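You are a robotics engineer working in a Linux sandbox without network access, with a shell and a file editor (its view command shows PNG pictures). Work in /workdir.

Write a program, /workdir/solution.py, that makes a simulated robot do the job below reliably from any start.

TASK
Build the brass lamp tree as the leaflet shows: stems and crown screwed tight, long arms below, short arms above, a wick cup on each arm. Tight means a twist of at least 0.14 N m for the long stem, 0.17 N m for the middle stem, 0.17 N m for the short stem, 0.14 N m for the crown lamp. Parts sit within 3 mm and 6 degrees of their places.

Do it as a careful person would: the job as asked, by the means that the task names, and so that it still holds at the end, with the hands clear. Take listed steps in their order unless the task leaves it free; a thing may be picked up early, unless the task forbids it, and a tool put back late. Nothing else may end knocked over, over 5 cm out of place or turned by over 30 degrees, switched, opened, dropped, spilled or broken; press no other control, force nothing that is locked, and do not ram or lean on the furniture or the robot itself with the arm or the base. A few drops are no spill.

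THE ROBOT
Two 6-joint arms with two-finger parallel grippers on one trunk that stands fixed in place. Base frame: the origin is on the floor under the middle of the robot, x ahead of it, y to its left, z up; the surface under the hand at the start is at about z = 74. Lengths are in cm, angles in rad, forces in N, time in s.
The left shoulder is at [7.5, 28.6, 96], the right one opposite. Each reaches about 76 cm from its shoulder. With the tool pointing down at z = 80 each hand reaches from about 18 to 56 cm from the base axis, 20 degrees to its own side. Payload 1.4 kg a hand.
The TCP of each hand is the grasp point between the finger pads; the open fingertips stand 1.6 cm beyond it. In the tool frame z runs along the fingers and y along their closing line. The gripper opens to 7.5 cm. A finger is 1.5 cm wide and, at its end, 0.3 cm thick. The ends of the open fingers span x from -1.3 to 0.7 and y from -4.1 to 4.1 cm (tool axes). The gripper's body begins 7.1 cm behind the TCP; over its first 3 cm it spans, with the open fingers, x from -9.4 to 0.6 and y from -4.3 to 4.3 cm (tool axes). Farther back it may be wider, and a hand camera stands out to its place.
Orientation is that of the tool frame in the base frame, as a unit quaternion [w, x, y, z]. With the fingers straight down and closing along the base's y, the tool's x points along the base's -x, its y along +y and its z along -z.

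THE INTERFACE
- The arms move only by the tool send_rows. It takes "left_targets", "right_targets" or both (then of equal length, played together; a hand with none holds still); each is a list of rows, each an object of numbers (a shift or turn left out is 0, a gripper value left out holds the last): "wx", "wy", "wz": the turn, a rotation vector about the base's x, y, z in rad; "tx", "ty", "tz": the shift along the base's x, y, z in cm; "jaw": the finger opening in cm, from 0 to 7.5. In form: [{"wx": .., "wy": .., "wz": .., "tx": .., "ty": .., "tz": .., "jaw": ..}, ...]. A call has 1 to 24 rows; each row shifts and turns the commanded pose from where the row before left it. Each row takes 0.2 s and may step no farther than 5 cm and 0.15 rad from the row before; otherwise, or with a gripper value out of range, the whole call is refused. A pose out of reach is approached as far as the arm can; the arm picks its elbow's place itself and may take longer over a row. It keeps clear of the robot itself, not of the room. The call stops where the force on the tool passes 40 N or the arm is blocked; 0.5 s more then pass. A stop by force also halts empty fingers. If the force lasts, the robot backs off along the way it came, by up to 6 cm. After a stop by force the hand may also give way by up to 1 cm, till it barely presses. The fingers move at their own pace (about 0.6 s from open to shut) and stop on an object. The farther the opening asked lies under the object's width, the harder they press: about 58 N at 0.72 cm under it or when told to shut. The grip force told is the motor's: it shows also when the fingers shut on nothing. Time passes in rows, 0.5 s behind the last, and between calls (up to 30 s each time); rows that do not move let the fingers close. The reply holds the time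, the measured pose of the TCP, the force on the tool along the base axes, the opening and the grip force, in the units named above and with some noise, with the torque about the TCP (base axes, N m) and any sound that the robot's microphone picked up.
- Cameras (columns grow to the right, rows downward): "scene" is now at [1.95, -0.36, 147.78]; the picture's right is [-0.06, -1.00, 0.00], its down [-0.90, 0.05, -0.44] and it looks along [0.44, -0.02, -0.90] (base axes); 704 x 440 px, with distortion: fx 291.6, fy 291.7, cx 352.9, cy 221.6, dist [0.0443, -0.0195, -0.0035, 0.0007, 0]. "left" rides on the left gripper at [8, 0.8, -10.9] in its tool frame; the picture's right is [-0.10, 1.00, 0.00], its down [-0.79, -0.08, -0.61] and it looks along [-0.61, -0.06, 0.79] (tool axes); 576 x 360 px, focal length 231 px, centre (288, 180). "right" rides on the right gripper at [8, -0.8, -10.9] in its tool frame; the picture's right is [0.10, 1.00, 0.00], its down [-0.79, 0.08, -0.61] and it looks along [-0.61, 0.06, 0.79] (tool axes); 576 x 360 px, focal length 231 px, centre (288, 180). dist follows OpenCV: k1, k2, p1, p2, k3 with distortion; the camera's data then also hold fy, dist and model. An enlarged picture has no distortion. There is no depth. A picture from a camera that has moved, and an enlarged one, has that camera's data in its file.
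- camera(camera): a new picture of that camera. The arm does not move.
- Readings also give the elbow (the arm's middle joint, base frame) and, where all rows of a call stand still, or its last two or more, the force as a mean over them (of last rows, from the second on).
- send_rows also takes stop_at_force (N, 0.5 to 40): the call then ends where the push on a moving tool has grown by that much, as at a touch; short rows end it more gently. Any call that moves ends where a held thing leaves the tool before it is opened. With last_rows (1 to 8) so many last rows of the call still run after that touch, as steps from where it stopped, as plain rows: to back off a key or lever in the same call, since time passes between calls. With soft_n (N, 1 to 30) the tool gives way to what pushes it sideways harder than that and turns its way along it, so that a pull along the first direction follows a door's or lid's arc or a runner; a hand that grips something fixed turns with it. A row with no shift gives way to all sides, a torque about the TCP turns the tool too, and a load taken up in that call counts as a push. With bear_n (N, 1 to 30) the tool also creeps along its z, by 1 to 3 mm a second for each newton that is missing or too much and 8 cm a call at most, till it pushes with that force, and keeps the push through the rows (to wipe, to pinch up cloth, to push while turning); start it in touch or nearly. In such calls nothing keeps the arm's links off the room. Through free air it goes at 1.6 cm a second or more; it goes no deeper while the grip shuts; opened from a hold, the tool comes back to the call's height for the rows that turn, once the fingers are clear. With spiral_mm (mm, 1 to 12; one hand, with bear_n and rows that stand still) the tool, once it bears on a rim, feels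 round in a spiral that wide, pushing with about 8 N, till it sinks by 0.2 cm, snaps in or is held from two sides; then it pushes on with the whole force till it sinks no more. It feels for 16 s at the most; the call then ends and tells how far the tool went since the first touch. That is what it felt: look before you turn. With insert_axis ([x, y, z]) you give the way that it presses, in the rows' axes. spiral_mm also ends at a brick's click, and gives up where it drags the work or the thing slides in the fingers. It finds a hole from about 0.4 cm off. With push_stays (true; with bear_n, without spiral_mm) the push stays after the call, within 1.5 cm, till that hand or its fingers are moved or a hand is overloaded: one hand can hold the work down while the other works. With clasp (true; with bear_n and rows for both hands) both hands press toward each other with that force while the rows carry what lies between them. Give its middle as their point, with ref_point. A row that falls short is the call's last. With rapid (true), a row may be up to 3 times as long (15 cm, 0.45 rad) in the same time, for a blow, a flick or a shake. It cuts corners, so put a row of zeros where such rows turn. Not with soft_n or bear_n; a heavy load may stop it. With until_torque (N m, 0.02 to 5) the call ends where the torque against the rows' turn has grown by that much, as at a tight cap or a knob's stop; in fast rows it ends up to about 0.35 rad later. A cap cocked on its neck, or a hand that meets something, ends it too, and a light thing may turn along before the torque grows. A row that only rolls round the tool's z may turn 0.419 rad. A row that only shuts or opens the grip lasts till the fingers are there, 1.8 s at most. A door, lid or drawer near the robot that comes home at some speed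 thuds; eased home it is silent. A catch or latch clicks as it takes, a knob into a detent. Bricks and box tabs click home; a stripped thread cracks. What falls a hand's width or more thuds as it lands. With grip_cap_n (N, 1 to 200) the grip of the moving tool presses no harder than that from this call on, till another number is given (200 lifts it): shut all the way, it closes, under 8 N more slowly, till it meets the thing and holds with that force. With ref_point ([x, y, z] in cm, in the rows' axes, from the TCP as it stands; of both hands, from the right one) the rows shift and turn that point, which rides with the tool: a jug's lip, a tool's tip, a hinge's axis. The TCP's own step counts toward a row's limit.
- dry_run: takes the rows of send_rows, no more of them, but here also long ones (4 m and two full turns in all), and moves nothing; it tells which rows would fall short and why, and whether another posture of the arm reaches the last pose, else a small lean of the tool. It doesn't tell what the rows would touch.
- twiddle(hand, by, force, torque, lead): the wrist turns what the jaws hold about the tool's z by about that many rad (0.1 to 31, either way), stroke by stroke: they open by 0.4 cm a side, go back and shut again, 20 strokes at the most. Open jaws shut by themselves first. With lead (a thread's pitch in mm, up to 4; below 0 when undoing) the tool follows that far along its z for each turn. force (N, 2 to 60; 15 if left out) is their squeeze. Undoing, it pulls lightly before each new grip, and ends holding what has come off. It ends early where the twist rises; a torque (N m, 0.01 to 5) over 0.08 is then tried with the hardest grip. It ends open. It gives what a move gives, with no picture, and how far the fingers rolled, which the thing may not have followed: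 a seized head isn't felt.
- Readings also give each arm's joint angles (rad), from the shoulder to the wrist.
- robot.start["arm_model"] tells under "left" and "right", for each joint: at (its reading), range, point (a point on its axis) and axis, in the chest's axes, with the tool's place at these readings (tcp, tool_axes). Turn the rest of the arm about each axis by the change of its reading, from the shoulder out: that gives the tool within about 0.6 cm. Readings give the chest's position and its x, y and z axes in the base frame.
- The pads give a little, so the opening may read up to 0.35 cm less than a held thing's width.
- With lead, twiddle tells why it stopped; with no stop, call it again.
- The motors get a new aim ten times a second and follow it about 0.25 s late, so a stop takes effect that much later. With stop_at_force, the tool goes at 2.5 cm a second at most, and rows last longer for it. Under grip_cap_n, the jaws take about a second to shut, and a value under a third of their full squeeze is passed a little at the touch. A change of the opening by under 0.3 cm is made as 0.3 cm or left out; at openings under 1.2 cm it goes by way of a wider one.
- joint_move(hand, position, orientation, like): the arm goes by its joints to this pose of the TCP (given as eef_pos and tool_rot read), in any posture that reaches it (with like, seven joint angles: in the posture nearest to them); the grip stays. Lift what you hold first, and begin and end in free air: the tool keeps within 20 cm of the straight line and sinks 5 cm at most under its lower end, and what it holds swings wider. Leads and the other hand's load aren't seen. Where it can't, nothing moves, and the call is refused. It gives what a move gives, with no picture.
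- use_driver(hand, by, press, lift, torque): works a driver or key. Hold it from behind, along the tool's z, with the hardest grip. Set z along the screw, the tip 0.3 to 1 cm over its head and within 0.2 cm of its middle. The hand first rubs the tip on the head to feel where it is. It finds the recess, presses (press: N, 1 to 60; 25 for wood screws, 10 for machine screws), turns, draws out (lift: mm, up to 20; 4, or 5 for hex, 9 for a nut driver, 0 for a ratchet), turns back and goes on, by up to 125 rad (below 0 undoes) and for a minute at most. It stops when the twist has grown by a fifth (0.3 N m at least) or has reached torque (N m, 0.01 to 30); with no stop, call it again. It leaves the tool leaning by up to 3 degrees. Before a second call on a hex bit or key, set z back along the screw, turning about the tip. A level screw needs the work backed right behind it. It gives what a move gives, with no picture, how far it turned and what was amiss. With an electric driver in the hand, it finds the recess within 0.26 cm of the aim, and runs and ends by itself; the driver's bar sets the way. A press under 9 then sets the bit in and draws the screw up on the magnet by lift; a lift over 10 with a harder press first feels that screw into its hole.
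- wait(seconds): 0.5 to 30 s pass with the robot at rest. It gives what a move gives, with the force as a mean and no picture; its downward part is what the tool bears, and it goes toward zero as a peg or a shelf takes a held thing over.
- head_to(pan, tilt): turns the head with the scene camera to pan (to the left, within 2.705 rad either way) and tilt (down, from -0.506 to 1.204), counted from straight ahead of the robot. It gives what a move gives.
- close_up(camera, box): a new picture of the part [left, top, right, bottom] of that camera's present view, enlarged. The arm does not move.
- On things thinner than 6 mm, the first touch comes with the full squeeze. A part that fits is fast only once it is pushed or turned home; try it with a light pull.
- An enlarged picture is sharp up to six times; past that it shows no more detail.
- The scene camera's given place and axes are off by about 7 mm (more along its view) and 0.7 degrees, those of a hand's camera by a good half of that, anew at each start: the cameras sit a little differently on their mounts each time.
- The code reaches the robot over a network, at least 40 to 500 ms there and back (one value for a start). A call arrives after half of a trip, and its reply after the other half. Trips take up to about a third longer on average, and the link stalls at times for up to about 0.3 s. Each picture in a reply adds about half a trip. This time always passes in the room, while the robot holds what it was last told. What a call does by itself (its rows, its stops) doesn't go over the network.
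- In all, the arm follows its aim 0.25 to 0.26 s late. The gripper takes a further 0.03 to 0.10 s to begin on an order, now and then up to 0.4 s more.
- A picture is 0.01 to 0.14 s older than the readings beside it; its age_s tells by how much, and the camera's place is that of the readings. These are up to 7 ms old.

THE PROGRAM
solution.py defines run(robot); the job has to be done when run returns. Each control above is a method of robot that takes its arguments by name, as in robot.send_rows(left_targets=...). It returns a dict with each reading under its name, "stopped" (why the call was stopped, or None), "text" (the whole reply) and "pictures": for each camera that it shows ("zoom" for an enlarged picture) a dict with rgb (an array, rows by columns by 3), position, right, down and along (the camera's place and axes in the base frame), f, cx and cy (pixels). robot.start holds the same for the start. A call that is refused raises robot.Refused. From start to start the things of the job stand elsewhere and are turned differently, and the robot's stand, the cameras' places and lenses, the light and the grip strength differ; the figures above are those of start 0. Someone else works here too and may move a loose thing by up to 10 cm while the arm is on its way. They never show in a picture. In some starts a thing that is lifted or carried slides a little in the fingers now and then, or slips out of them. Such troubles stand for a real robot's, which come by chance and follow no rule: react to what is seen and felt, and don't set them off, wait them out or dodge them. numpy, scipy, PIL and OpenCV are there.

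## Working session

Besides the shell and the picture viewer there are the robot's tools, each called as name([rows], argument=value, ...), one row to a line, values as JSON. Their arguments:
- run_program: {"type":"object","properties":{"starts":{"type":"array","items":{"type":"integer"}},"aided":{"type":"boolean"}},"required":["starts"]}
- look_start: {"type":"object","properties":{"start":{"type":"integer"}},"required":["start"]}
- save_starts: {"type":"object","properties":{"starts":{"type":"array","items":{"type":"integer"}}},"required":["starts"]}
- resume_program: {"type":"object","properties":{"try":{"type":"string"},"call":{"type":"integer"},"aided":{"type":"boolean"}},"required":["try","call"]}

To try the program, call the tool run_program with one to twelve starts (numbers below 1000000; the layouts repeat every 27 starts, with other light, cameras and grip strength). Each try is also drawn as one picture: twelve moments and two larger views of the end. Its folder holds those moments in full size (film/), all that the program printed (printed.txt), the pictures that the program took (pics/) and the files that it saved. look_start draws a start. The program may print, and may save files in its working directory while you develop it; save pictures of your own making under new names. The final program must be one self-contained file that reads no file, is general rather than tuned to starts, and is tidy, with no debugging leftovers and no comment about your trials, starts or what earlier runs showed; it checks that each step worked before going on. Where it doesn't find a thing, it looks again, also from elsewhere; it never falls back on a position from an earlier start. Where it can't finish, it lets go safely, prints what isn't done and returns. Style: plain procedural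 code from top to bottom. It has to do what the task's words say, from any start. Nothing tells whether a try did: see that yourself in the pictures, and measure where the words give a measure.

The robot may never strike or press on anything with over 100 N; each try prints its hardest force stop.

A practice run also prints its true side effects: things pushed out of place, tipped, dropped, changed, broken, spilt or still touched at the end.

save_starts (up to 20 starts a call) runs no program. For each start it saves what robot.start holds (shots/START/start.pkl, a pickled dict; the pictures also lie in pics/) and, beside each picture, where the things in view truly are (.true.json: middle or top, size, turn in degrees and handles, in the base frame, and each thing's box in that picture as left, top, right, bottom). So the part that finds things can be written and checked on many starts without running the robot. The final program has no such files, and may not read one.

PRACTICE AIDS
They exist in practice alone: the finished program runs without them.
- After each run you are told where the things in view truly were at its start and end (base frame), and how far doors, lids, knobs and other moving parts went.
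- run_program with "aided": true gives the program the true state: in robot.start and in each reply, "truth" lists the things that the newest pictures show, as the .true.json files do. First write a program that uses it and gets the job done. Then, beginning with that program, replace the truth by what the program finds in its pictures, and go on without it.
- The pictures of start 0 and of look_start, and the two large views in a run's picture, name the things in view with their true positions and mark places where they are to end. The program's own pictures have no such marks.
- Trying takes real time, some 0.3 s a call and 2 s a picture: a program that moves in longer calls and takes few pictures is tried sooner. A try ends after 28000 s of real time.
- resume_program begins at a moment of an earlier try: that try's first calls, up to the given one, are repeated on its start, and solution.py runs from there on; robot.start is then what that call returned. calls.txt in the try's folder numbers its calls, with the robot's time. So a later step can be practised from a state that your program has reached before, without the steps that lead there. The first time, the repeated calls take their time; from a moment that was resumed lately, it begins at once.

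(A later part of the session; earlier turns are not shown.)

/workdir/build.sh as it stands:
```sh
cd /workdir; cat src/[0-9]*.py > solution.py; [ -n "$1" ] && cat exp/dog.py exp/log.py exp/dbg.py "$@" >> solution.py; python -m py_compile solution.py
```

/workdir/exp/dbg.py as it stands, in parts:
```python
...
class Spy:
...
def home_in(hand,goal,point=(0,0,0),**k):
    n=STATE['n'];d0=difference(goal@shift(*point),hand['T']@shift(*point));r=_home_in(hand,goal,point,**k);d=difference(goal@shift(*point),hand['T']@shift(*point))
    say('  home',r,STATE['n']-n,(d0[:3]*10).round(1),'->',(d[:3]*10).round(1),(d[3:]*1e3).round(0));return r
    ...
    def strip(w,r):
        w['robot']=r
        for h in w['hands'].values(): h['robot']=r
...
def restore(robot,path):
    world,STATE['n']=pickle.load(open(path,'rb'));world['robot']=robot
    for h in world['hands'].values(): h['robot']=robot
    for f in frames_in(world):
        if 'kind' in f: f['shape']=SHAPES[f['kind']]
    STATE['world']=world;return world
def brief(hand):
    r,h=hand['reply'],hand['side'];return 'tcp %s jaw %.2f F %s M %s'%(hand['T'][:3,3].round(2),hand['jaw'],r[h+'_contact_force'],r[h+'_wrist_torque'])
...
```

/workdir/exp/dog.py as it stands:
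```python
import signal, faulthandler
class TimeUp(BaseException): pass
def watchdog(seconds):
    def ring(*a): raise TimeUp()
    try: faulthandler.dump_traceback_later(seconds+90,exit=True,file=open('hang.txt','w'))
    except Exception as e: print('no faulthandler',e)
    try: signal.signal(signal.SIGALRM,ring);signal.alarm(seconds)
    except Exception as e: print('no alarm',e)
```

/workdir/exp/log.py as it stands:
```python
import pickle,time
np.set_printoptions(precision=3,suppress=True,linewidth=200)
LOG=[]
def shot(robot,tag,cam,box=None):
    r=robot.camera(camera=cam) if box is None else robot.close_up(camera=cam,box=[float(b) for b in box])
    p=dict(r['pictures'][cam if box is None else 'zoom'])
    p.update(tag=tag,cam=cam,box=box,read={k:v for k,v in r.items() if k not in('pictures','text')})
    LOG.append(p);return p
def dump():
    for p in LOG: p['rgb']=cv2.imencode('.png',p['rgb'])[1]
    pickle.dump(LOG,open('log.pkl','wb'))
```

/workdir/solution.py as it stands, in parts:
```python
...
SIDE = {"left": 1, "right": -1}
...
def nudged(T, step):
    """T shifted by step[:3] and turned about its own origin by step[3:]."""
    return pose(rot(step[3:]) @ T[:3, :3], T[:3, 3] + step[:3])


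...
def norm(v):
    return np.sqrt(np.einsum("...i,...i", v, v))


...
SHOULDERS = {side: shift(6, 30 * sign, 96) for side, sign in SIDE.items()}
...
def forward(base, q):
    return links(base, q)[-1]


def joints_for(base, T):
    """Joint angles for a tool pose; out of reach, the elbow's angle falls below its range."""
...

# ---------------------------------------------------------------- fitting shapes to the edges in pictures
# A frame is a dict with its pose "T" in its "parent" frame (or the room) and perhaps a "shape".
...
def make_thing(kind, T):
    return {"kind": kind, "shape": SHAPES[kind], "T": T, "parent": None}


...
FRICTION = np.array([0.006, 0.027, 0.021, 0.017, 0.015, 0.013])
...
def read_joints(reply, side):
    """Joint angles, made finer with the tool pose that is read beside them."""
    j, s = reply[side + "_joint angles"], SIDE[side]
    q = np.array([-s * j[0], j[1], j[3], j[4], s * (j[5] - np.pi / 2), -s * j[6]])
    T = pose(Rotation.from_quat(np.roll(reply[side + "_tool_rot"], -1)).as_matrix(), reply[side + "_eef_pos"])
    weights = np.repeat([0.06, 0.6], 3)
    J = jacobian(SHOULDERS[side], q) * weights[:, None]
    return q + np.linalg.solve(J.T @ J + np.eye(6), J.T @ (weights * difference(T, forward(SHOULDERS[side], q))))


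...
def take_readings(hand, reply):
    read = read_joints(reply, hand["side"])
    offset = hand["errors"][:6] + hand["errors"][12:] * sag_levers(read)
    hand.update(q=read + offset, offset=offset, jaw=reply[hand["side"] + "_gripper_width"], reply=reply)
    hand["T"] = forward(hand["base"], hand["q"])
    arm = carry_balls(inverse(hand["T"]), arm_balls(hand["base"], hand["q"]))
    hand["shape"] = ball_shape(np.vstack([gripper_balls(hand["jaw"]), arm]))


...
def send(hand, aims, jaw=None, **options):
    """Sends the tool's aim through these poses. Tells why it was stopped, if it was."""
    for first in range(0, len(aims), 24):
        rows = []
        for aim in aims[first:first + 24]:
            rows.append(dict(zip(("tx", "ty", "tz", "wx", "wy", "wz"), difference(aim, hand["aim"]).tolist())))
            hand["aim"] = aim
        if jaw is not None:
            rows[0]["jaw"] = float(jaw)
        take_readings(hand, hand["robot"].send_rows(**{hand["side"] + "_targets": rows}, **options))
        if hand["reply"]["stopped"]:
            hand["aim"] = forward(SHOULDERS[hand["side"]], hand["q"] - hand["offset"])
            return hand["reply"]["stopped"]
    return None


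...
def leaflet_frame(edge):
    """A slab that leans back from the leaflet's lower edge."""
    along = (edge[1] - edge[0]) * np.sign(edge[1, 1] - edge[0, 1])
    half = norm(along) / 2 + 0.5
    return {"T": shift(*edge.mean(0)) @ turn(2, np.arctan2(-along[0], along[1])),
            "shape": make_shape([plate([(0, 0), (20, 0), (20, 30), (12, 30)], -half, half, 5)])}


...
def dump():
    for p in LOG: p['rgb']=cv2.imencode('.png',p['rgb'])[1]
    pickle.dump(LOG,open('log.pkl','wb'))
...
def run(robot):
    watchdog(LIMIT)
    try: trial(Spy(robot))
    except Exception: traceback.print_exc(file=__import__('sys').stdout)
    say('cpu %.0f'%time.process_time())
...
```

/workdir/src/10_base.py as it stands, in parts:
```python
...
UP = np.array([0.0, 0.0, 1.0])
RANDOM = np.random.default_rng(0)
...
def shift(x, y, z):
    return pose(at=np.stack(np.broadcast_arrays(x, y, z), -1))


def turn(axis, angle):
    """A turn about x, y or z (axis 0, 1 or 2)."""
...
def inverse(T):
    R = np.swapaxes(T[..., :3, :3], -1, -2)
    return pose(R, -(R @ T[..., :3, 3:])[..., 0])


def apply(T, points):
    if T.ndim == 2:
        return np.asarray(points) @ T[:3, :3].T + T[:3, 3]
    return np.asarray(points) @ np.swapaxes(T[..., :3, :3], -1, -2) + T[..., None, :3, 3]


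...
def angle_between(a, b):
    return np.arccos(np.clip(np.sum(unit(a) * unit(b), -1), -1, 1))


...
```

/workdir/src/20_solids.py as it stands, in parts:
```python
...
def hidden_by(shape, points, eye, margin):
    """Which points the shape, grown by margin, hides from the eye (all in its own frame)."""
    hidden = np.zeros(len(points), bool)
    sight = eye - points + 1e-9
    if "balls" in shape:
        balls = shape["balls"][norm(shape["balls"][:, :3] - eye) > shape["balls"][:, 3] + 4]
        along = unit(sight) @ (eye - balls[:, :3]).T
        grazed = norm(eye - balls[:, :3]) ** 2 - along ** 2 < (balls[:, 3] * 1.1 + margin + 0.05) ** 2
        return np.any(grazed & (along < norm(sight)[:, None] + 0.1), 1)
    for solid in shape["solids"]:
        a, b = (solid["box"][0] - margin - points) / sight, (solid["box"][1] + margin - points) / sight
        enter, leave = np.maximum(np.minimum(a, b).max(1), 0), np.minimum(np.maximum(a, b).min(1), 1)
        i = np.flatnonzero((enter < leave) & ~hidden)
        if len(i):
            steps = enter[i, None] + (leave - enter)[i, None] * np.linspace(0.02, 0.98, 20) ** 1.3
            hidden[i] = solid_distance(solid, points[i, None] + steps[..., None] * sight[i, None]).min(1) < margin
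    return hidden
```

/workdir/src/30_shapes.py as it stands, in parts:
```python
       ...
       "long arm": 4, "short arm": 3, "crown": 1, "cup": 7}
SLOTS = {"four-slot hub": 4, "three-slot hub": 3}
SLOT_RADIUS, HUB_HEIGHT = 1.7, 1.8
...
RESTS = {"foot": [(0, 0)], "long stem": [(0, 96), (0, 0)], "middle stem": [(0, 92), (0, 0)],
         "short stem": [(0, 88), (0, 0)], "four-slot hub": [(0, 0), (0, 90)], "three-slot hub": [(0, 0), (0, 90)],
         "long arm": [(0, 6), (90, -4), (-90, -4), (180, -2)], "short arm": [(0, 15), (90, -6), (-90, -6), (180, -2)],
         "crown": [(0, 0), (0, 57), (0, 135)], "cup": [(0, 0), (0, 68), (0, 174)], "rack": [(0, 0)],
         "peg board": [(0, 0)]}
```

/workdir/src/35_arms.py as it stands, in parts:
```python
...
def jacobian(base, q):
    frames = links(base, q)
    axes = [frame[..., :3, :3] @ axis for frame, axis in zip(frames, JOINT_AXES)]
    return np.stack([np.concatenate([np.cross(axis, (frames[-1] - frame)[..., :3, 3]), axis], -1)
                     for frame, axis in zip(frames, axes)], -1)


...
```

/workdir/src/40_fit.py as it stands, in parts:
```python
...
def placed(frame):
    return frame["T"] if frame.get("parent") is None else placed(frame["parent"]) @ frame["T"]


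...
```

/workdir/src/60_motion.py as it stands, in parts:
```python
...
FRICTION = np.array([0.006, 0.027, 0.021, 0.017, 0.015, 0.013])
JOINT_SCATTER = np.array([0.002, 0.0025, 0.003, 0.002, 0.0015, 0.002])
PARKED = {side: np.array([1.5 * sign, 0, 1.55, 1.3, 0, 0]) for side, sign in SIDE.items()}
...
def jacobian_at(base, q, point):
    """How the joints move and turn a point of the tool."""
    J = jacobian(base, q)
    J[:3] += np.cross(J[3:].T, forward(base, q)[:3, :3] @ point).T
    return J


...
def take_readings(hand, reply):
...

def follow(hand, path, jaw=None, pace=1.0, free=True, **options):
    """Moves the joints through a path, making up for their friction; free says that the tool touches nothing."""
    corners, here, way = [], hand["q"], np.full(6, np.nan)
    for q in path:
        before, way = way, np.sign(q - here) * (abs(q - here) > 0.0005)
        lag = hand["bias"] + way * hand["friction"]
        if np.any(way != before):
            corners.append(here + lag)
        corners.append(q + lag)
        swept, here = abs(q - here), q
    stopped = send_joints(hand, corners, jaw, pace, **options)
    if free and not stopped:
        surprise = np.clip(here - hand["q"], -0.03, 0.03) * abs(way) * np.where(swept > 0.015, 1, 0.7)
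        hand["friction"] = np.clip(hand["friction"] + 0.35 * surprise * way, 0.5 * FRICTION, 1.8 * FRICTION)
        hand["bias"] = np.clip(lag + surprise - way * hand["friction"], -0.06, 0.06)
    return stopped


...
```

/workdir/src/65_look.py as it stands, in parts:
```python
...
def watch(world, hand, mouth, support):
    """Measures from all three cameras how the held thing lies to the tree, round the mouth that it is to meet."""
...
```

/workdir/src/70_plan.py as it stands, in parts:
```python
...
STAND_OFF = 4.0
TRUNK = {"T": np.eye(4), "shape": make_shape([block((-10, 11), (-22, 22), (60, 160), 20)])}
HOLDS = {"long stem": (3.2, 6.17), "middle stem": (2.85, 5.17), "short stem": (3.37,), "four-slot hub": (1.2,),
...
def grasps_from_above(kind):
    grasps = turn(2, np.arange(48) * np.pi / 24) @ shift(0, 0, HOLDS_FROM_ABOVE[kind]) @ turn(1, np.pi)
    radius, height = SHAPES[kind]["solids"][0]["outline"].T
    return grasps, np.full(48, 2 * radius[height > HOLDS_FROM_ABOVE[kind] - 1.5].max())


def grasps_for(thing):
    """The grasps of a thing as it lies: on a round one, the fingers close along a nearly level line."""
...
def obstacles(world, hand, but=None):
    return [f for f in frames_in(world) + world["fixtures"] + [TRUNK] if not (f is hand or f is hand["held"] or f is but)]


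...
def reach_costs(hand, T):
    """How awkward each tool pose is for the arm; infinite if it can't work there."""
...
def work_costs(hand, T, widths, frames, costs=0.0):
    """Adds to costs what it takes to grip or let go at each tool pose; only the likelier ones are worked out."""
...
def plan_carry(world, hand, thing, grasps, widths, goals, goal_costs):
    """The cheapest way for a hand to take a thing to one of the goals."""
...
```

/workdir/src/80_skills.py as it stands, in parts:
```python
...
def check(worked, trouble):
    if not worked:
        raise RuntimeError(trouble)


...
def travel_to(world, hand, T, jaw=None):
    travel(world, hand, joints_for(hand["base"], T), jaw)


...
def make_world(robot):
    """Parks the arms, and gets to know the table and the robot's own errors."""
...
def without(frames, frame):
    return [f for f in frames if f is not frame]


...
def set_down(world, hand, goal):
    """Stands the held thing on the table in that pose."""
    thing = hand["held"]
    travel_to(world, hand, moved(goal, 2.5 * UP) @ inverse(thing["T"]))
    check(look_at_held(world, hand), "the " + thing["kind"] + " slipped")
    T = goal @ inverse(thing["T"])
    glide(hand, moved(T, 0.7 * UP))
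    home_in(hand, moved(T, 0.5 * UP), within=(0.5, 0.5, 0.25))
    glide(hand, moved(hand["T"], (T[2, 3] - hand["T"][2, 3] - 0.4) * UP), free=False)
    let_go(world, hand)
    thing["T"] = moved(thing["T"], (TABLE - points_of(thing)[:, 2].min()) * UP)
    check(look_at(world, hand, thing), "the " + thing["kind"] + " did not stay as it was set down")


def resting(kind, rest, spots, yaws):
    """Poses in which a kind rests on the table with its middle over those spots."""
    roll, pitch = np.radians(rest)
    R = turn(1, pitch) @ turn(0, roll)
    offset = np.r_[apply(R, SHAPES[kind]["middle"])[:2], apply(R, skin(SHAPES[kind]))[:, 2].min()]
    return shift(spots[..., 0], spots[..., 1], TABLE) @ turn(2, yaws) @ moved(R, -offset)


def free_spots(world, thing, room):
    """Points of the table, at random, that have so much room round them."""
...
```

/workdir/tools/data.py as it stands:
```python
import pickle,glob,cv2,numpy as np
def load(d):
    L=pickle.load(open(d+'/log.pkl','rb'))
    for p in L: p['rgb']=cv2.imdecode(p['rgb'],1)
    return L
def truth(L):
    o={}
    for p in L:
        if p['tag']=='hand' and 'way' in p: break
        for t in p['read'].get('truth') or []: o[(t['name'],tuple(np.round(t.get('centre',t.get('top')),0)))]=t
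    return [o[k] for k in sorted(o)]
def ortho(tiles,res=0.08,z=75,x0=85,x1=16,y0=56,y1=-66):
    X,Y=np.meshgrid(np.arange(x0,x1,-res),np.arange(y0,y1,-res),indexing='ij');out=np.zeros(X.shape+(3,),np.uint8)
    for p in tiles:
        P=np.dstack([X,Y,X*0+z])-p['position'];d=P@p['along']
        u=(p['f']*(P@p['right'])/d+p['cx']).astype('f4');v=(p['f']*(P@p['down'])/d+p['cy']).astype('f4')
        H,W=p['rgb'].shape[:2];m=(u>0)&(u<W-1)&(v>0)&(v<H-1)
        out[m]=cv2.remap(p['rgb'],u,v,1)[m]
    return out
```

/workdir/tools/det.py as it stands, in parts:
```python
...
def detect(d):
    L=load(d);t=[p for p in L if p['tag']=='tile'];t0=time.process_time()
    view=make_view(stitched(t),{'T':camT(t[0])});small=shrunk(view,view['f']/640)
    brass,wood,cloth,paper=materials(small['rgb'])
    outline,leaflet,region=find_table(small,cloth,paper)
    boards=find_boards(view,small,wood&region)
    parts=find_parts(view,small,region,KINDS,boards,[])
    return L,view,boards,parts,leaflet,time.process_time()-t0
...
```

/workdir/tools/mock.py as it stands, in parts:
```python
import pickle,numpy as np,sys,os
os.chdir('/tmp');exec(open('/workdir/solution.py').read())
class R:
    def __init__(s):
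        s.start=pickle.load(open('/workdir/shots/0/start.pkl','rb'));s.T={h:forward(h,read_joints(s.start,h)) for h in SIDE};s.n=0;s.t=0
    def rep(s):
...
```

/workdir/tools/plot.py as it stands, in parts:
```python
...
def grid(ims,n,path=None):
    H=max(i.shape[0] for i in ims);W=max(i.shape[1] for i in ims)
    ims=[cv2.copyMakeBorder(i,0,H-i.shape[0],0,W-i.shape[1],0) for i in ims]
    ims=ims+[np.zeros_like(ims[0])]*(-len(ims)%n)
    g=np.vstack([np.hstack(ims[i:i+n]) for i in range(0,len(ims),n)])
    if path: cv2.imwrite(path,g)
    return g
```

```bash
cd /workdir && sed -i 's/block((-10, 11), (-22, 22), (60, 160), 20)/block((-10, 9), (-12, 12), (60, 160), 20)/' src/70_plan.py && cat > tools/layouts.py <<'E'
exec(open('/workdir/tools/det.py').read())
out={}
for d in sorted(glob.glob('/workdir/runs/00[67]_*')+glob.glob('/workdir/runs/011_*')):
    L,view,boards,parts,leaflet,dt=detect(d);w={};note_table(w,view)
    out[int(d.split('start')[1])]=dict(boards=[(b['kind'],b['T']) for b in boards],loose=[(b['kind'],b['T']) for b in parts],table=w['table'],edge=leaflet,scene=view['camera']['T'])
pickle.dump(out,open('/workdir/cache/layouts','wb'))
E
timeout 550 python tools/layouts.py; cat > tools/dry.py <<'E'
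# kinematic dry run of solution.py with perfect vision: python tools/dry.py layout...
import pickle,sys,os,time
os.makedirs('/tmp/dry',exist_ok=True);os.chdir('/tmp/dry');exec(compile(open('/workdir/solution.py').read(),'/workdir/solution.py','exec'))
LAY=pickle.load(open('/workdir/cache/layouts','rb'))
class R:
    class Refused(Exception): pass
    def __init__(s):
        s.start=pickle.load(open('/workdir/shots/0/start.pkl','rb'));s.T={h:forward(SHOULDERS[h],read_joints(s.start,h)) for h in SIDE};s.t=0
        s.q={h:read_joints(s.start,h) for h in SIDE};s.jaw={h:7.5 for h in SIDE};s.width=0
    def rep(s):
        r=dict(s.start,stopped=None,clock=s.t,text='')
        for h in SIDE:
            q=s.q[h];T=forward(SHOULDERS[h],q);k=SIDE[h];r[h+'_joint angles']=[-k*q[0],q[1],0,q[2],q[3],k*q[4]+np.pi/2,-k*q[5]];r[h+'_eef_pos']=T[:3,3];r[h+'_tool_rot']=np.roll(Rotation.from_matrix(T[:3,:3]).as_quat(),1);r[h+'_gripper_width']=s.jaw[h]
        r['pictures']=dict(r['pictures'],zoom=r['pictures']['scene']);return r
    def send_rows(s,**k):
        s.t+=.8
        for h in SIDE:
            for w in k.get(h+'_targets',[]):
                d=np.array([w[a] for a in('tx','ty','tz','wx','wy','wz')]);m=3 if k.get('rapid') else 1;assert norm(d[:3])<5*m and norm(d[3:])<.15*m,d;s.T[h]=nudged(s.T[h],d);s.t+=.2
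                a=joints_for(SHOULDERS[h],s.T[h]);s.q[h]=np.clip(s.q[h],a-FRICTION,a+FRICTION)
                if 'jaw' in w: s.jaw[h]=w['jaw'] or s.width-.15;s.t+=.5
        return s.rep()
    def __getattr__(s,n): return lambda **k:s.rep()
def first_survey(w):
    for k in('boards','loose'): w[k]=[make_thing(a,b.copy()) for a,b in lay[k]]
    w['scene']['T']=lay['scene']
def note_table(w,v): w['table']=lay['table'];w['fixtures']=[leaflet_frame(lay['edge'])]
def sighting(w,h): return dict(read=h['q']-h['offset'],T=h['T'],covariance=np.eye(6)*1e-6)
find_mount=adjust_all=look_at=look_at_held=watch=lambda *a,**k:True
_pick=pick
def pick(w,t,p): r.width=p['width'];return _pick(w,t,p)
_say=say
def say(*a):
    if not str(a[0]).startswith('  '): _say(*a)
def save(*a): pass
if os.path.exists('/workdir/tools/dry_more.py'): exec(open('/workdir/tools/dry_more.py').read())
for n in sys.argv[1:]:
    lay=LAY[int(n)];r=R();STATE['n']=0;print('=== layout',n);run(r)
E
bash build.sh exp/e7.py; timeout 200 python tools/dry.py 13 | cut -c1-200
```

```text
=== layout 13
[16 47s] left [ 0.     0.     0.     0.     0.    -0.01   0.     0.    -0.1    0.    -0.013  0.   ]
[16 47s] right [ 0.     0.     0.     0.     0.    -0.01   0.     0.    -0.1    0.    -0.013  0.   ]
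[16 47s] [('foot', array([49.,  4., 76.])), ('four-slot hub', array([34.,  5., 75.])), ('crown', array([52., 43., 77.])), ('three-slot hub', array([66., 18., 75.])), ('long stem', array([49., 33., 75.
[16 47s] 0.527799632995791 [36.02  44.595 74.   ]
[23 62s] tcp [49.07  3.7  82.19] jaw 2.43 F [-0.1, -0.9, -1.1] M [-0.02, -0.04, -0.02]
[29 75s] long stem 0.3183555762181194
[36 87s] tcp [46.86 32.41 79.36] jaw 2.01 F [-0.1, -0.9, -1.1] M [-0.02, -0.04, -0.02]
[43 101s] middle stem inf
[43 101s] short stem inf
[43 101s] cpu 1
```

```bash
cd /workdir && cat >> src/80_skills.py <<'E'
def plan_move(world, thing, ready):
    """The best set-down of a thing on its way to where the builder can take it by one of the ready grasps."""
    builder, kind = world["builder"], thing["kind"]
    spots = free_spots(world, thing, thing["shape"]["radius"] + 1.5)
    spots = spots[norm(spots[:, :2] - world["site"]) > 15][:150]
    goals = np.vstack([resting(kind, rest, spots, RANDOM.uniform(0, 2 * np.pi, len(spots))) for rest in RESTS[kind]])
    to_builder = (builder["base"] - goals)[:, :3, 3] * [1, 1, 0]
    lying = goals[:, 2, 2] < 0.9
    costs = 1 + 0.02 * abs(norm(to_builder) - 36) + lying * (0.2 + 0.3 * angle_between(goals[:, :3, 2], to_builder) ** 2)
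    taken = (goals[~lying, None] @ RANDOM.choice(ready, 12)).reshape(-1, 4, 4)
    costs[~lying] = np.minimum(costs[~lying], np.sort(reach_costs(builder, taken).reshape(-1, 12), 1)[:, 2])
    grasps = grasps_from_above(kind) if kind == "foot" else grasps_for(thing)
    return min((plan_carry(world, hand, thing, *grasps, goals, costs) for hand in world["hands"].values()),
               key=lambda plan: plan["cost"])


def fetch(world, thing, grasps, widths, goals):
    """Gets a thing into the builder's hand by a grasp that suits one of the goals, setting it down on the way if need be."""
    builder = world["builder"]
    g, k = np.divmod(RANDOM.permutation(len(grasps) * len(goals))[:2000], len(goals))
    ready = grasps[g[np.isfinite(work_costs(builder, goals[k] @ grasps[g], widths[g], obstacles(world, builder, thing)))]]
    check(len(ready), "no grasp suits the place of the " + thing["kind"])
    for _ in range(4):
        plan = plan_carry(world, builder, thing, grasps, widths, goals, np.zeros(len(goals)))
        move = plan_move(world, thing, ready) if plan["cost"] > 0.8 else plan
        check(min(plan["cost"], move["cost"]) < np.inf, "no grasp reaches the " + thing["kind"])
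        if plan["cost"] < move["cost"] + 0.5:
            pick(world, thing, plan)
            return plan["goal"]
        pick(world, thing, move)
        set_down(world, move["hand"], move["goal"])
    check(False, "the " + thing["kind"] + " does not come to hand")


def insert(world, hand, support, seat, rise, tip=(0, 0, 0)):
    """Lowers the held thing to its seat on the support; its tip meets the mouth while it is still rise above."""
    thing = hand["held"]

    def tool_at(height):
        return placed(support) @ seat @ shift(0, 0, height) @ inverse(thing["T"])

    def height_now():
        return apply(inverse(placed(support) @ seat) @ placed(thing), tip)[2] - tip[2]

    def by_shoulder(q, up):
        return q + [0, up / jacobian_at(hand["base"], q, apply(thing["T"], tip))[2, 1], 0, 0, 0, 0]

    def hover():
        goal = forward(hand["base"], by_shoulder(joints_for(hand["base"], tool_at(rise)), 0.4))
        return goal, apply(thing["T"], tip)

    mouth = apply(placed(support) @ seat @ shift(0, 0, rise), tip)
    travel_to(world, hand, tool_at(rise + 1.5))
    for _ in range(4):
        check(watch(world, hand, mouth, support), "the " + thing["kind"] + " slipped")
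        before = hand["q"]
        home_in(hand, *hover(), within=(0.04, 0.04, 0.15))
        if abs(hand["q"] - before).max() < 0.006:
            break
    follow(hand, [by_shoulder(hand["q"], rise - height_now() - 0.7)], pace=0.06, free=False)
    return height_now()


E
cat > exp/e7.py <<'E'
LIMIT=900
def trial(robot):
    world=STATE['world']=make_world(robot)
    for h in SIDE: say(h,world['hands'][h]['errors'][:12])
    say(len(world['loose']),world['table'].min(0))
    save(world,'w0')
    hand=world['builder']=world['hands']['left']
    get=lambda k:[t for t in world['loose'] if t['kind']==k][0]
    foot=get('foot');spots=free_spots(world,foot,7.5)
    goals=resting('foot',(0,0),spots,RANDOM.uniform(0,6.3,len(spots)))
    plan=plan_carry(world,hand,foot,*grasps_from_above('foot'),goals,abs(norm(spots[:,:2]-[6,30])-31)*.1+abs(spots[:,1]-20)*.01)
    say(plan['cost'],plan['goal'][:3,3])
    pick(world,foot,plan);say(brief(hand));set_down(world,hand,plan['goal']);world['site']=foot['T'][:2,3]
    world['loose']=without(world['loose'],foot);world['tree']=[foot];save(world,'w1')
    stem=get('long stem');seats=shift(0,0,3.8)@turn(2,np.arange(24)*np.pi/12)
    goal=fetch(world,stem,*grasps_from_above('long stem'),foot['T']@seats);save(world,'w2')
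    say('height',insert(world,hand,foot,inverse(foot['T'])@goal,.97),brief(hand));save(world,'w3')
E
bash build.sh exp/e7.py; timeout 200 python tools/dry.py 13 | cut -c1-200
```

```text
=== layout 13
[16 47s] left [ 0.     0.     0.     0.     0.    -0.01   0.     0.    -0.1    0.    -0.013  0.   ]
[16 47s] right [ 0.     0.     0.     0.     0.    -0.01   0.     0.    -0.1    0.    -0.013  0.   ]
[16 47s] 21 [ 26.826 -65.26 ]
[16 47s] 0.527799632995791 [36.02  44.595 74.   ]
[23 62s] tcp [49.07  3.7  82.19] jaw 2.43 F [-0.1, -0.9, -1.1] M [-0.02, -0.04, -0.02]
[55 126s] height 0.2615951276407884 tcp [35.78 44.46 84.76] jaw 2.01 F [-0.1, -0.9, -1.1] M [-0.02, -0.04, -0.02]
[55 126s] cpu 1
```

run_program(starts=[13])

```text
start 13: the program ran to its end; ended at 93 s after 67 calls; force stops 0; side effects: none; picture: runs/014_start13/film.png
truly, at the start (base frame, cm): lamp foot middle [48.7, 3.7, 76.4], turned 157.0 degrees; four-slot hub middle [33.9, 4.7, 74.9], turned 24.0 degrees; long lamp arm middle [67.5, 7.2, 75.4], turned 108.0 degrees; wick cup middle [42.9, -8.1, 75.4], turned -4.0 degrees; long lamp arm middle [65.1, -22.3, 75.4], turned 48.0 degrees; wick cup middle [79.0, -34.3, 75.4], turned -178.0 degrees; long lamp arm middle [61.2, -46.3, 75.4], turned -91.0 degrees; wick cup middle [35.8, -4.1, 75.4], turned -91.0 degrees; long lamp arm middle [33.0, -12.1, 75.4], turned -99.0 degrees; wick cup middle [41.1, -38.6, 75.4], turned -115.0 degrees; three-slot hub middle [65.6, 17.9, 74.9], turned -93.0 degrees; short lamp arm middle [52.0, -45.8, 75.2], turned -108.0 degrees; wick cup middle [68.6, -11.6, 75.4], turned -149.0 degrees; short lamp arm middle [55.2, -27.5, 75.4], turned -33.0 degrees; wick cup middle [45.2, -28.9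, 75.4], turned 111.0 degrees; short lamp arm middle [38.9, -26.8, 75.2], turned -93.0 degrees
truly, at the end (base frame, cm): lamp foot middle [34.1, 45.4, 76.4], turned -99.0 degrees; four-slot hub middle [33.9, 4.7, 74.9], turned 24.0 degrees; long lamp arm middle [67.5, 7.2, 75.4], turned 108.0 degrees; wick cup middle [42.9, -8.1, 75.4], turned -4.0 degrees; long lamp arm middle [65.1, -22.3, 75.4], turned 48.0 degrees; wick cup middle [79.0, -34.3, 75.4], turned -178.0 degrees; long lamp arm middle [61.2, -46.3, 75.4], turned -91.0 degrees; wick cup middle [35.8, -4.1, 75.4], turned -91.0 degrees; long lamp arm middle [33.0, -12.1, 75.4], turned -99.0 degrees; wick cup middle [41.1, -38.6, 75.4], turned -115.0 degrees; three-slot hub middle [65.6, 17.9, 74.9], turned -93.0 degrees; short lamp arm middle [52.0, -45.8, 75.2], turned -108.0 degrees; wick cup middle [68.6, -11.6, 75.4], turned -149.0 degrees; short lamp arm middle [55.2, -27.5, 75.4], turned -33.0 degrees; wick cup middle [45.2, -28.9, 75.4], turned 111.0 degrees; short lamp arm middle [38.9, -26.8, 75.2], turned -93.0 degrees
[42 58s] left [-0.002 -0.002 -0.001 -0.026  0.01  -0.067 -0.254  0.385 -0.2    0.002 -0.017 -0.008]
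[42 58s] right [-0.    -0.     0.    -0.004  0.011 -0.005  0.198 -0.011 -0.124 -0.002 -0.015 -0.002]
[42 58s] 21 [ 26.893 -65.707]
[42 58s] SAVED w0
[42 58s] 0.46896796486973497 [34.751 45.466 74.   ]
[45 66s]   refit foot 0.78 [-1.   1.4 -0.6] [1. 4. 0.]
[46 68s]   home True 1 [ -1.5  10.6 -11.1] -> [ 2.1 -0.5 -1.2] [-4. -7.  0.]
[48 69s]   refit foot 0.83 [ 0.3  0.5 -0.3] [ 2. -2. 17.]
[52 74s]   home True 4 [-0.3  1.1 -3.7] -> [-0.2  0.1 -0. ] [-2.  3.  1.]
[56 78s]   refit foot 0.84 [ 1.2  1.6 -0.5] [-28.  27.   1.]
[56 78s] tcp [47.97  4.24 78.91] jaw 2.65 F [-9.8, 6.6, -12.1] M [0.0, -0.09, 0.08]
[58 82s]   refit foot 0.78 [-0.2  0.1 -1.3] [-2. 52. -0.]
[60 85s]   home True 1 [3.7 4.3 2.4] -> [-1.6 -2.6  0.9] [-1.  6. -5.]
[65 90s]   refit foot 0.75 [1.3 0.6 1. ] [ 8. -6.  9.]
[65 90s] SAVED w1
[67 93s]   refit long stem 0.15 [0. 0. 0.] [0. 0. 0.]
Traceback (most recent call last):
  File "solution.py", line 1746, in run
    try: trial(Spy(robot))
         ~~~~~^^^^^^^^^^^^
  File "solution.py", line 1764, in trial
    goal=fetch(world,stem,*grasps_from_above('long stem'),foot['T']@seats);save(world,'w2')
  File "solution.py", line 1642, in fetch
    pick(world, thing, move)
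    ~~~~^^^^^^^^^^^^^^^^^^^^
  File "solution.py", line 1557, in pick
    check(look_at(world, hand, thing), "the " + thing["kind"] + " is not where it was")
    ~~~~~^^^^^^^^^^^^^^^^^^^^^^^^^^^^^^^^^^^^^^^^^^^^^^^^^^^^^^^^^^^^^^^^^^^^^^^^^^^^^^
  File "solution.py", line 1484, in check
    raise RuntimeError(trouble)
RuntimeError: the long stem is not where it was
[67 93s] cpu 11
```

```bash
cd /workdir && cat > tools/v.py <<'E'
# python tools/v.py RUN cols scale n1 n2 ... | a-b
import sys,glob,cv2
sys.path.insert(0,'/workdir/tools');from plot import grid
d=sorted(glob.glob('/workdir/runs/'+sys.argv[1]))[-1] if glob.glob('/workdir/runs/'+sys.argv[1]) else sorted(glob.glob('/workdir/runs/'+sys.argv[1]+'*'))[-1];fs=[]
for a in sys.argv[4:]:
    if a[0].isdigit():
        r=[int(x) for x in a.split('-')]
        for n in range(r[0],r[-1]+1): fs+=sorted(glob.glob(d+'/v%04d_*.jpg'%n))
    else: fs+=sorted(glob.glob(d+'/'+a))
k=float(sys.argv[3]);ims=[cv2.imread(f) for f in fs];ims=[cv2.resize(i,(int(576*k),int(576*k*i.shape[0]/i.shape[1])),interpolation=cv2.INTER_AREA) for i in ims]
grid(ims,min(int(sys.argv[2]),len(ims)),'/workdir/pics/m.png');print(len(ims))
E
ls runs/014_start13 runs/014_start13/film; python tools/v.py 014 3 .8 56 58 65 67 'film/0[89]*'; tail -12 runs/014_start13/calls.txt | cut -c1-200
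```

```text
runs/014_start13:
calls.txt
film
film.png
hang.txt
pics
printed.txt
solution.py
v0045_0.jpg
v0048_1.jpg
v0056_2.jpg
v0058_3.jpg
v0065_4.jpg
v0067_5.jpg
w0.pkl
w1.pkl

runs/014_start13/film:
00_0s.png
01_8s.png
02_22s.png
03_28s.png
04_34s.png
05_48s.png
06_53s.png
07_70s.png
08_76s.png
09_82s.png
10_93s.png
11_93s.png
6
56 77.6 s close_up
57 81.7 s send_rows
58 81.8 s close_up
59 83.5 s send_rows
60 84.6 s send_rows
61 86.0 s send_rows
62 86.9 s send_rows
63 88.2 s send_rows
64 90.3 s send_rows
65 90.4 s close_up
66 92.8 s send_rows
67 92.9 s close_up
```

View /workdir/pics/m.png

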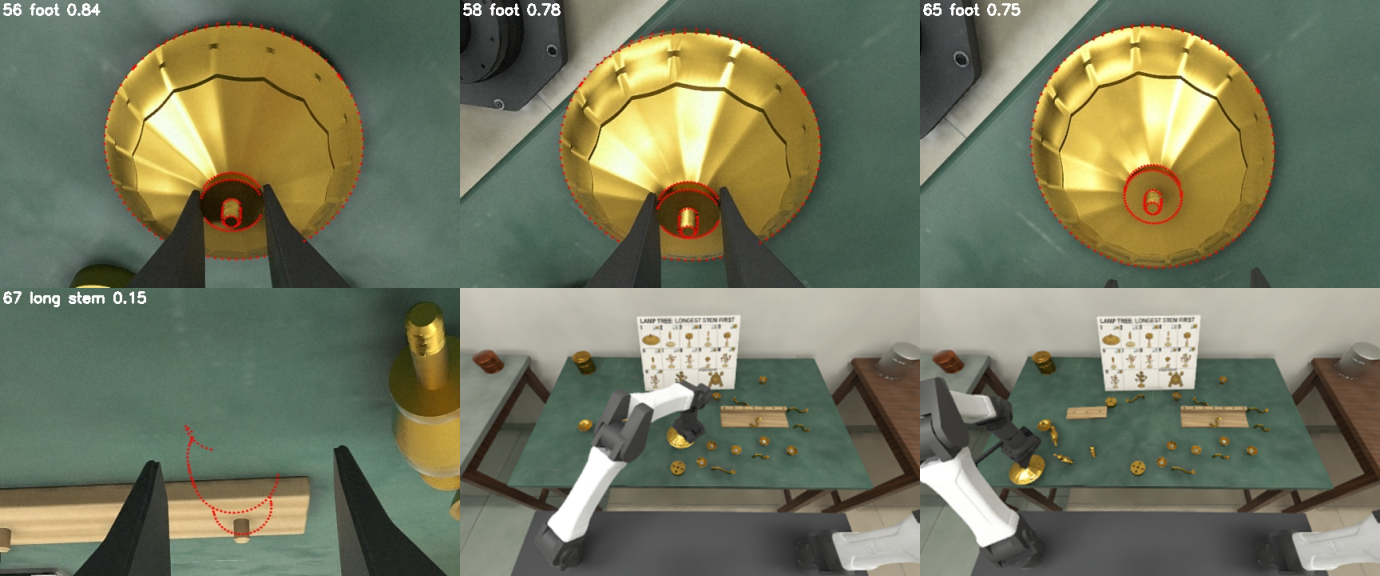

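```bash
cd /workdir && cat > /tmp/a.py <<'E'
exec(open('/workdir/tools/dev.py').read())
for n in (14,15,16,17):
  L=load('runs/011_start%d'%n)
  for h in SIDE:
    A=[];b=[]
    for p in L:
        if p['tag']=='hand' and p['cam']==h:
            J=jacobian(SHOULDERS[h],p['q']);J[:3]/=100;A.append((np.linalg.inv(J.T)*p['lags'][-1])[:3]);b.append(-np.array(p['force']))
    A=np.vstack(A);b=np.concatenate(b);k=np.linalg.lstsq(A,b,rcond=None)[0];print(n,h,k.round(1),(b-A@k).std().round(2),b.std().round(2))
w=pickle.load(open('runs/014_start13/w1.pkl','rb'))[0];h=w['hands']['left'];print(h['bias'],h['friction']);print(h['reply']['text'])
w=pickle.load(open('runs/014_start13/w0.pkl','rb'))[0];h=w['hands']['left'];print(h['bias'],h['friction'])
E
python /tmp/a.py
```

```text
14 left [22.3 24.3 32.6  6.2 -0.7 -0.1] 1.28 3.42
14 right [32.5 34.5 30.7  2.4 12.1  2.9] 0.96 2.37
15 left [19.1 38.3 33.6  1.1  0.6  6.2] 1.43 2.54
15 right [28.1 30.4 27.9  7.1  2.   0.8] 0.83 3.0
16 left [27.9 31.  25.1  3.7 -2.7  0.8] 0.8 1.79
16 right [29.5 28.9 17.3 -0.2  6.1  5. ] 1.24 3.39
17 left [45.6 33.1 22.7  5.9  5.1  3.9] 0.91 2.56
17 right [23.  30.9 25.5  2.8  5.5  1.5] 1.08 2.53
[ 0.006 -0.019 -0.012  0.016  0.023 -0.007] [0.006 0.027 0.011 0.012 0.008 0.023]
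clock: 90.3
left_eef_pos: [35.07, 46.4, 85.83]
left_tool_rot: [0.036, 0.302, 0.953, -0.013]
left_contact_force: [-0.5, -1.1, -3.2]
left_wrist_torque: [-0.01, -0.06, 0.04]
left_gripper_width: 4.45
left_grip_force: 0.1
left_joint angles: [-0.435, 0.375, 0.0, 1.862, 0.871, 1.503, -1.045]
left_elbow: [16.61, 34.91, 120.58]
right_eef_pos: [7.18, -58.97, 104.85]
right_tool_rot: [0.096, 0.684, 0.716, -0.107]
right_contact_force: [0.6, -0.9, -2.9]
right_wrist_torque: [-0.09, -0.07, -0.04]
right_gripper_width: 7.51
right_grip_force: 0.0
right_joint angles: [-1.517, 0.005, 0.0, 1.536, 1.316, 1.593, 0.005]
right_elbow: [6.09, -32.09, 122.39]
left joints allow a turn about the tool's z of: [0.873, -3.316]
chest position: [0.02, 0.02, 96.0]
chest axes: [[1.0, 0.0, 0.0], [0.0, 1.0, 0.0], [0.0, 0.0, 1.0]]
head pan, tilt: [0.002, 1.002]
[ 0.001  0.024 -0.012  0.003 -0.01   0.013] [0.008 0.013 0.022 0.03  0.019 0.023]
```

```bash
cd /workdir && cat > tools/ed.py <<'E'
import glob
def sub(a,b,count=1):
    hits=[p for p in sorted(glob.glob('/workdir/src/*.py')) if a in open(p).read()]
    assert len(hits)==1 and (count!=1 or open(hits[0]).read().count(a)==1),(hits,a)
    s=open(hits[0]).read();open(hits[0],'w').write(s.replace(a,b))
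def fn(name,text):
    "replace the top-level function of that name by text"
    import re
    hits=[p for p in sorted(glob.glob('/workdir/src/*.py')) if '\ndef %s('%name in open(p).read()];assert len(hits)==1,(name,hits)
    s=open(hits[0]).read();i=s.index('\ndef %s('%name)+1;m=re.search(r'\n\n\n(?=\S|$)',s[i:]);j=i+m.end()
    open(hits[0],'w').write(s[:i]+(text.strip('\n')+'\n\n\n' if text else '')+s[j:])
E
python - <<'E'
exec(open('/workdir/tools/ed.py').read())
sub('grazed & (along < norm','grazed & (along > 0) & (along < norm')
sub('''JOINT_SCATTER =''','''STIFFNESS = np.array([8000, 8000, 8000, 1000, 1000, 1000])
JOINT_SCATTER =''')
sub('''SLOTS = {''','''WEIGHTS = {"foot": 7, "long stem": 1.2, "middle stem": 0.9, "short stem": 0.6, "four-slot hub": 1.8, "three-slot hub": 1.5,
           "long arm": 0.4, "short arm": 0.3, "crown": 0.8, "cup": 0.3}
SLOTS = {''')
sub('''        lag = hand["bias"] + way * hand["friction"]
''','''        weight = WEIGHTS[hand["held"]["kind"]] * carrying if hand["held"] else 0
        lag = hand["bias"] + way * hand["friction"] + weight * jacobian(hand["base"], q)[2] / STIFFNESS
''')
sub('free=True, **options):','free=True, carrying=True, **options):')
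sub('''        hand["friction"] = np.clip(hand["friction"] + 0.35 * surprise * way, 0.5 * FRICTION, 1.8 * FRICTION)
        hand["bias"] = np.clip(lag + surprise - way * hand["friction"], -0.06, 0.06)
''','''        friction = np.clip(hand["friction"] + 0.35 * surprise * way, 0.5 * FRICTION, 1.8 * FRICTION)
        hand["bias"] = np.clip(hand["bias"] + surprise - way * (friction - hand["friction"]), -0.06, 0.06)
        hand["friction"] = friction
''')
sub('- 0.4) * UP), free=False)','- 0.4) * UP), free=False, carrying=False)')
E
cat >> exp/dbg.py <<'E'
    pickle.dump(MOVES,open('moves.pkl','wb'))
MOVES=[];_follow=follow
def follow(hand,path,jaw=None,pace=1.0,free=True,**k):
    q0=hand['q'];r=_follow(hand,path,jaw,pace,free,**k)
    MOVES.append(dict(side=hand['side'],q0=q0,prev=([q0]+list(path))[-2],goal=path[-1],q=hand['q'],lag=joints_for(SHOULDERS[hand['side']],hand['aim'])+hand['offset']-hand['q'],pace=pace,free=free and not r,held=hand['held'] and hand['held']['kind'],n=STATE['n']));return r
E
sed -i 's/abs(spots\[:,1\]-20)\*.01/abs(spots[:,1]-20)*.012/' exp/e7.py; bash build.sh exp/e7.py; timeout 200 python tools/dry.py 13 | tail -2
```

```text
RuntimeError: no free way for the left arm
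[30 76s] cpu 1
```

run_program(starts=[13])

```text
start 13: the program ran to its end; ended at 162 s after 132 calls; force stops 0; side effects: wj lamp long is still touched; picture: runs/015_start13/film.png
truly, at the start (base frame, cm): lamp foot middle [48.7, 3.7, 76.4], turned 157.0 degrees; four-slot hub middle [33.9, 4.7, 74.9], turned 24.0 degrees; long lamp arm middle [67.5, 7.2, 75.4], turned 108.0 degrees; wick cup middle [42.9, -8.1, 75.4], turned -4.0 degrees; long lamp arm middle [65.1, -22.3, 75.4], turned 48.0 degrees; wick cup middle [79.0, -34.3, 75.4], turned -178.0 degrees; long lamp arm middle [61.2, -46.3, 75.4], turned -91.0 degrees; wick cup middle [35.8, -4.1, 75.4], turned -91.0 degrees; long lamp arm middle [33.0, -12.1, 75.4], turned -99.0 degrees; wick cup middle [41.1, -38.6, 75.4], turned -115.0 degrees; three-slot hub middle [65.6, 17.9, 74.9], turned -93.0 degrees; short lamp arm middle [52.0, -45.8, 75.2], turned -108.0 degrees; wick cup middle [68.6, -11.6, 75.4], turned -149.0 degrees; short lamp arm middle [55.2, -27.5, 75.4], turned -33.0 degrees; wick cup middle [45.2, -28.9, 75.4], turned 111.0 degrees; short lamp arm middle [38.9, -26.8, 75.2], turned -93.0 degrees
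truly, at the end (base frame, cm): lamp foot middle [34.3, 45.4, 76.4], turned -89.0 degrees; four-slot hub middle [33.9, 4.7, 74.9], turned 24.0 degrees; long lamp arm middle [67.5, 7.2, 75.4], turned 108.0 degrees; wick cup middle [42.9, -8.1, 75.4], turned -4.0 degrees; long lamp arm middle [65.1, -22.3, 75.4], turned 48.0 degrees; wick cup middle [79.0, -34.3, 75.4], turned -178.0 degrees; long lamp arm middle [61.2, -46.3, 75.4], turned -91.0 degrees; wick cup middle [35.8, -4.1, 75.4], turned -91.0 degrees; long lamp arm middle [33.0, -12.1, 75.4], turned -99.0 degrees; wick cup middle [41.1, -38.6, 75.4], turned -115.0 degrees; three-slot hub middle [65.6, 17.9, 74.9], turned -93.0 degrees; short lamp arm middle [52.0, -45.8, 75.2], turned -108.0 degrees; wick cup middle [68.6, -11.6, 75.4], turned -149.0 degrees; short lamp arm middle [55.2, -27.5, 75.4], turned -33.0 degrees; wick cup middle [45.2, -28.9, 75.4], turned 111.0 degrees; short lamp arm middle [38.9, -26.8, 75.2], turned -93.0 degrees
.8] -> [-0.1 -0.4 -0.1] [ 0. -1. -2.]
[55 77s]   refit foot 0.82 [0.1 1.  0.1] [-13.   1.   0.]
[55 77s] tcp [48.28  4.61 79.09] jaw 2.65 F [-3.4, 1.5, -14.9] M [0.02, -0.12, 0.04]
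[57 81s]   refit foot 0.79 [ 0.7  0.7 -0.6] [-20.  44.   1.]
[58 83s]   home True 0 [-1.6 -2.1 -0.6] -> [-1.6 -2.1 -0.6] [-4.  4.  6.]
[63 88s]   refit foot 0.79 [0.7 0.6 1.2] [ 5.  2. -9.]
[63 88s] SAVED w1
[65 91s]   refit long stem 0.79 [-5.1 -1.7 -3. ] [ -3.  39. -11.]
[66 92s]   home True 1 [17.1 -0.3 -5.6] -> [-2.3 -0.9 -0.7] [  9.  16. -28.]
[68 93s]   refit long stem 0.78 [ 4.8 -0.5  2.5] [  1. -13.   6.]
[73 98s]   home True 5 [ 5.4 -2.3 -3.2] -> [ 0.3 -0.2  0.1] [ 1. -0.  3.]
[77 103s]   refit long stem 0.88 [ 0.   1.4 -0.4] [ -6.  -3. -10.]
[79 107s]   refit long stem 0.86 [ 0.3  0.1 -0.1] [-1.  4. -1.]
[82 110s]   home True 2 [-0.8 -1.  -0.5] -> [-0.8 -1.  -1. ] [2. 9. 3.]
[87 116s]   refit long stem 0.85 [2.5 3.3 2.8] [12.  7. -0.]
[89 119s]   refit long stem 0.80 [-5.4 -6.1  0.6] [11. 10.  1.]
[92 123s]   home True 3 [ -2.4  -0.9 -17.3] -> [-0.6 -1.8  1.5] [-5.  2.  0.]
[94 125s]   refit long stem 0.79 [-0.6  1.3 -1.2] [ 5.  2. -5.]
[99 130s]   home True 5 [-1.7  5.1 -8.2] -> [-0.  -0.4 -0.4] [ 1. -2. -1.]
[103 134s]   refit long stem 0.83 [-2.9 -2.  -0.6] [19. -5.  0.]
[103 134s] SAVED w2
[105 138s]   refit left 0.87 [ 1.3  1.1 -0.6] [ 6. -2.  0.]
[105 138s]   refit long stem 0.82 [-0.1 -0.   0.2] [0. 1. 0.]
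[106 138s]   refit cam scene 0.82 [ 1.6 -1.5 -4. ] [ 6. -1. -0.]
[110 143s]   home True 4 [ -0.9  -4.5 -17.6] -> [0.1 0.2 0.1] [ 1.  6. -0.]
[111 143s]   refit left 0.83 [ 0.  -0.4 -0.1] [3. 1. 0.]
[111 143s]   refit long stem 0.82 [-0.2 -0.   0.1] [ 0. -2.  0.]
[112 143s]   refit cam scene 0.74 [ 4.7 -0.5  1.7] [ 3.  4. -1.]
[114 145s]   home True 2 [ 0.3 -0.1  1. ] -> [0.  0.2 1.1] [-1.  8.  6.]
[115 145s]   refit left 0.82 [-0.  -0.6  0.3] [0. 1. 0.]
[115 145s]   refit long stem 0.82 [ 0.2 -0.1 -0.5] [ 2. -2.  0.]
[116 145s]   refit cam scene 0.76 [ 5.8 -1.   1. ] [ 4.  6. -1.]
[123 153s]   home False 7 [0.2 0.7 0.9] -> [-0.3  0.7  1.3] [-3.  6. -1.]
[124 153s]   refit left 0.86 [-0.7  0.7 -0. ] [1. 2. 0.]
[124 153s]   refit long stem 0.81 [ 0.2 -0.  -0.5] [ 1. -2.  0.]
[125 153s]   refit cam scene 0.75 [ 6.3 -1.2  1. ] [ 4.  6. -2.]
[131 160s]   home True 6 [ 0.6 -0.2  1.5] -> [ 0.1 -0.1  0.3] [-2.  7. -6.]
[132 162s] height 0.5507621389407262 tcp [34.99 45.24 85.27] jaw 2.11 F [-2.7, -1.8, 1.2] M [-0.04, 0.28, -0.04]
[132 162s] SAVED w3
[132 162s] cpu 12
```

```bash
cd /workdir && python tools/v.py 015 3 .8 65 68 89 103 124 125
```

```text
6
```

View /workdir/pics/m.png

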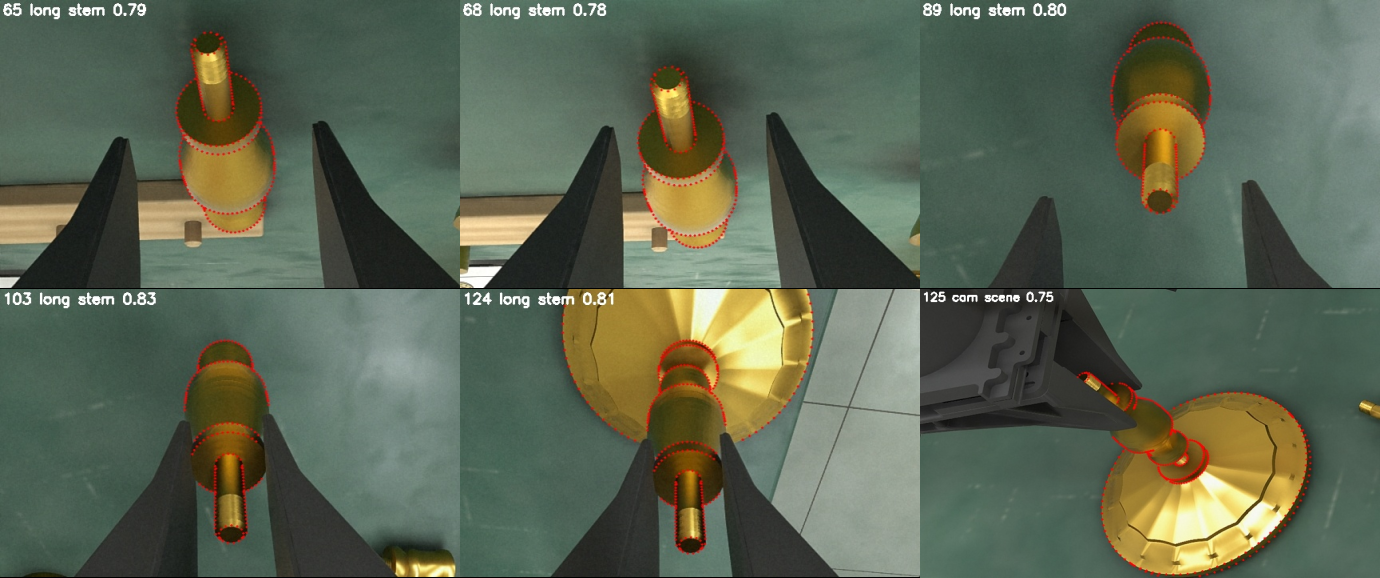

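```bash
cd /workdir && cat >> exp/dbg.py <<'E'
def truths(robot,cam,names,box=None):
    r=robot.camera(camera=cam) if box is None else robot.close_up(camera=cam,box=box)
    return [(t['name'][:9],t.get('centre'),t.get('turn',t.get('yaw')),t.get('tilt')) for t in r.get('truth') or [] if any(n in t['name'] for n in names)]
def extra(r): return [l for l in r['text'].split('\n') if not l.startswith(('left_','right_','chest','head','clock'))]
E
cat > exp/e8.py <<'E'
LIMIT=600
def trial(robot):
    world=restore(robot,'/workdir/runs/015_start13/w3.pkl');hand=world['hands']['left']
    r=robot.camera(camera='left');print([t for t in r['truth'] if 'long stem' in t['name']])
    r=robot.dry_run(left_targets=[dict(tz=1.)]);print(r['text'])
    for by in (3,6,6,12,12):
        r=robot.twiddle(hand='left',by=by,force=15,torque=.22,lead=1.25);take_readings(hand,r);say([e[:300] for e in extra(r) if 'truth' not in e],brief(hand))
        say(truths(robot,'left',('foot','long stem')))
E
bash build.sh exp/e8.py
```

```text
(no output)
```

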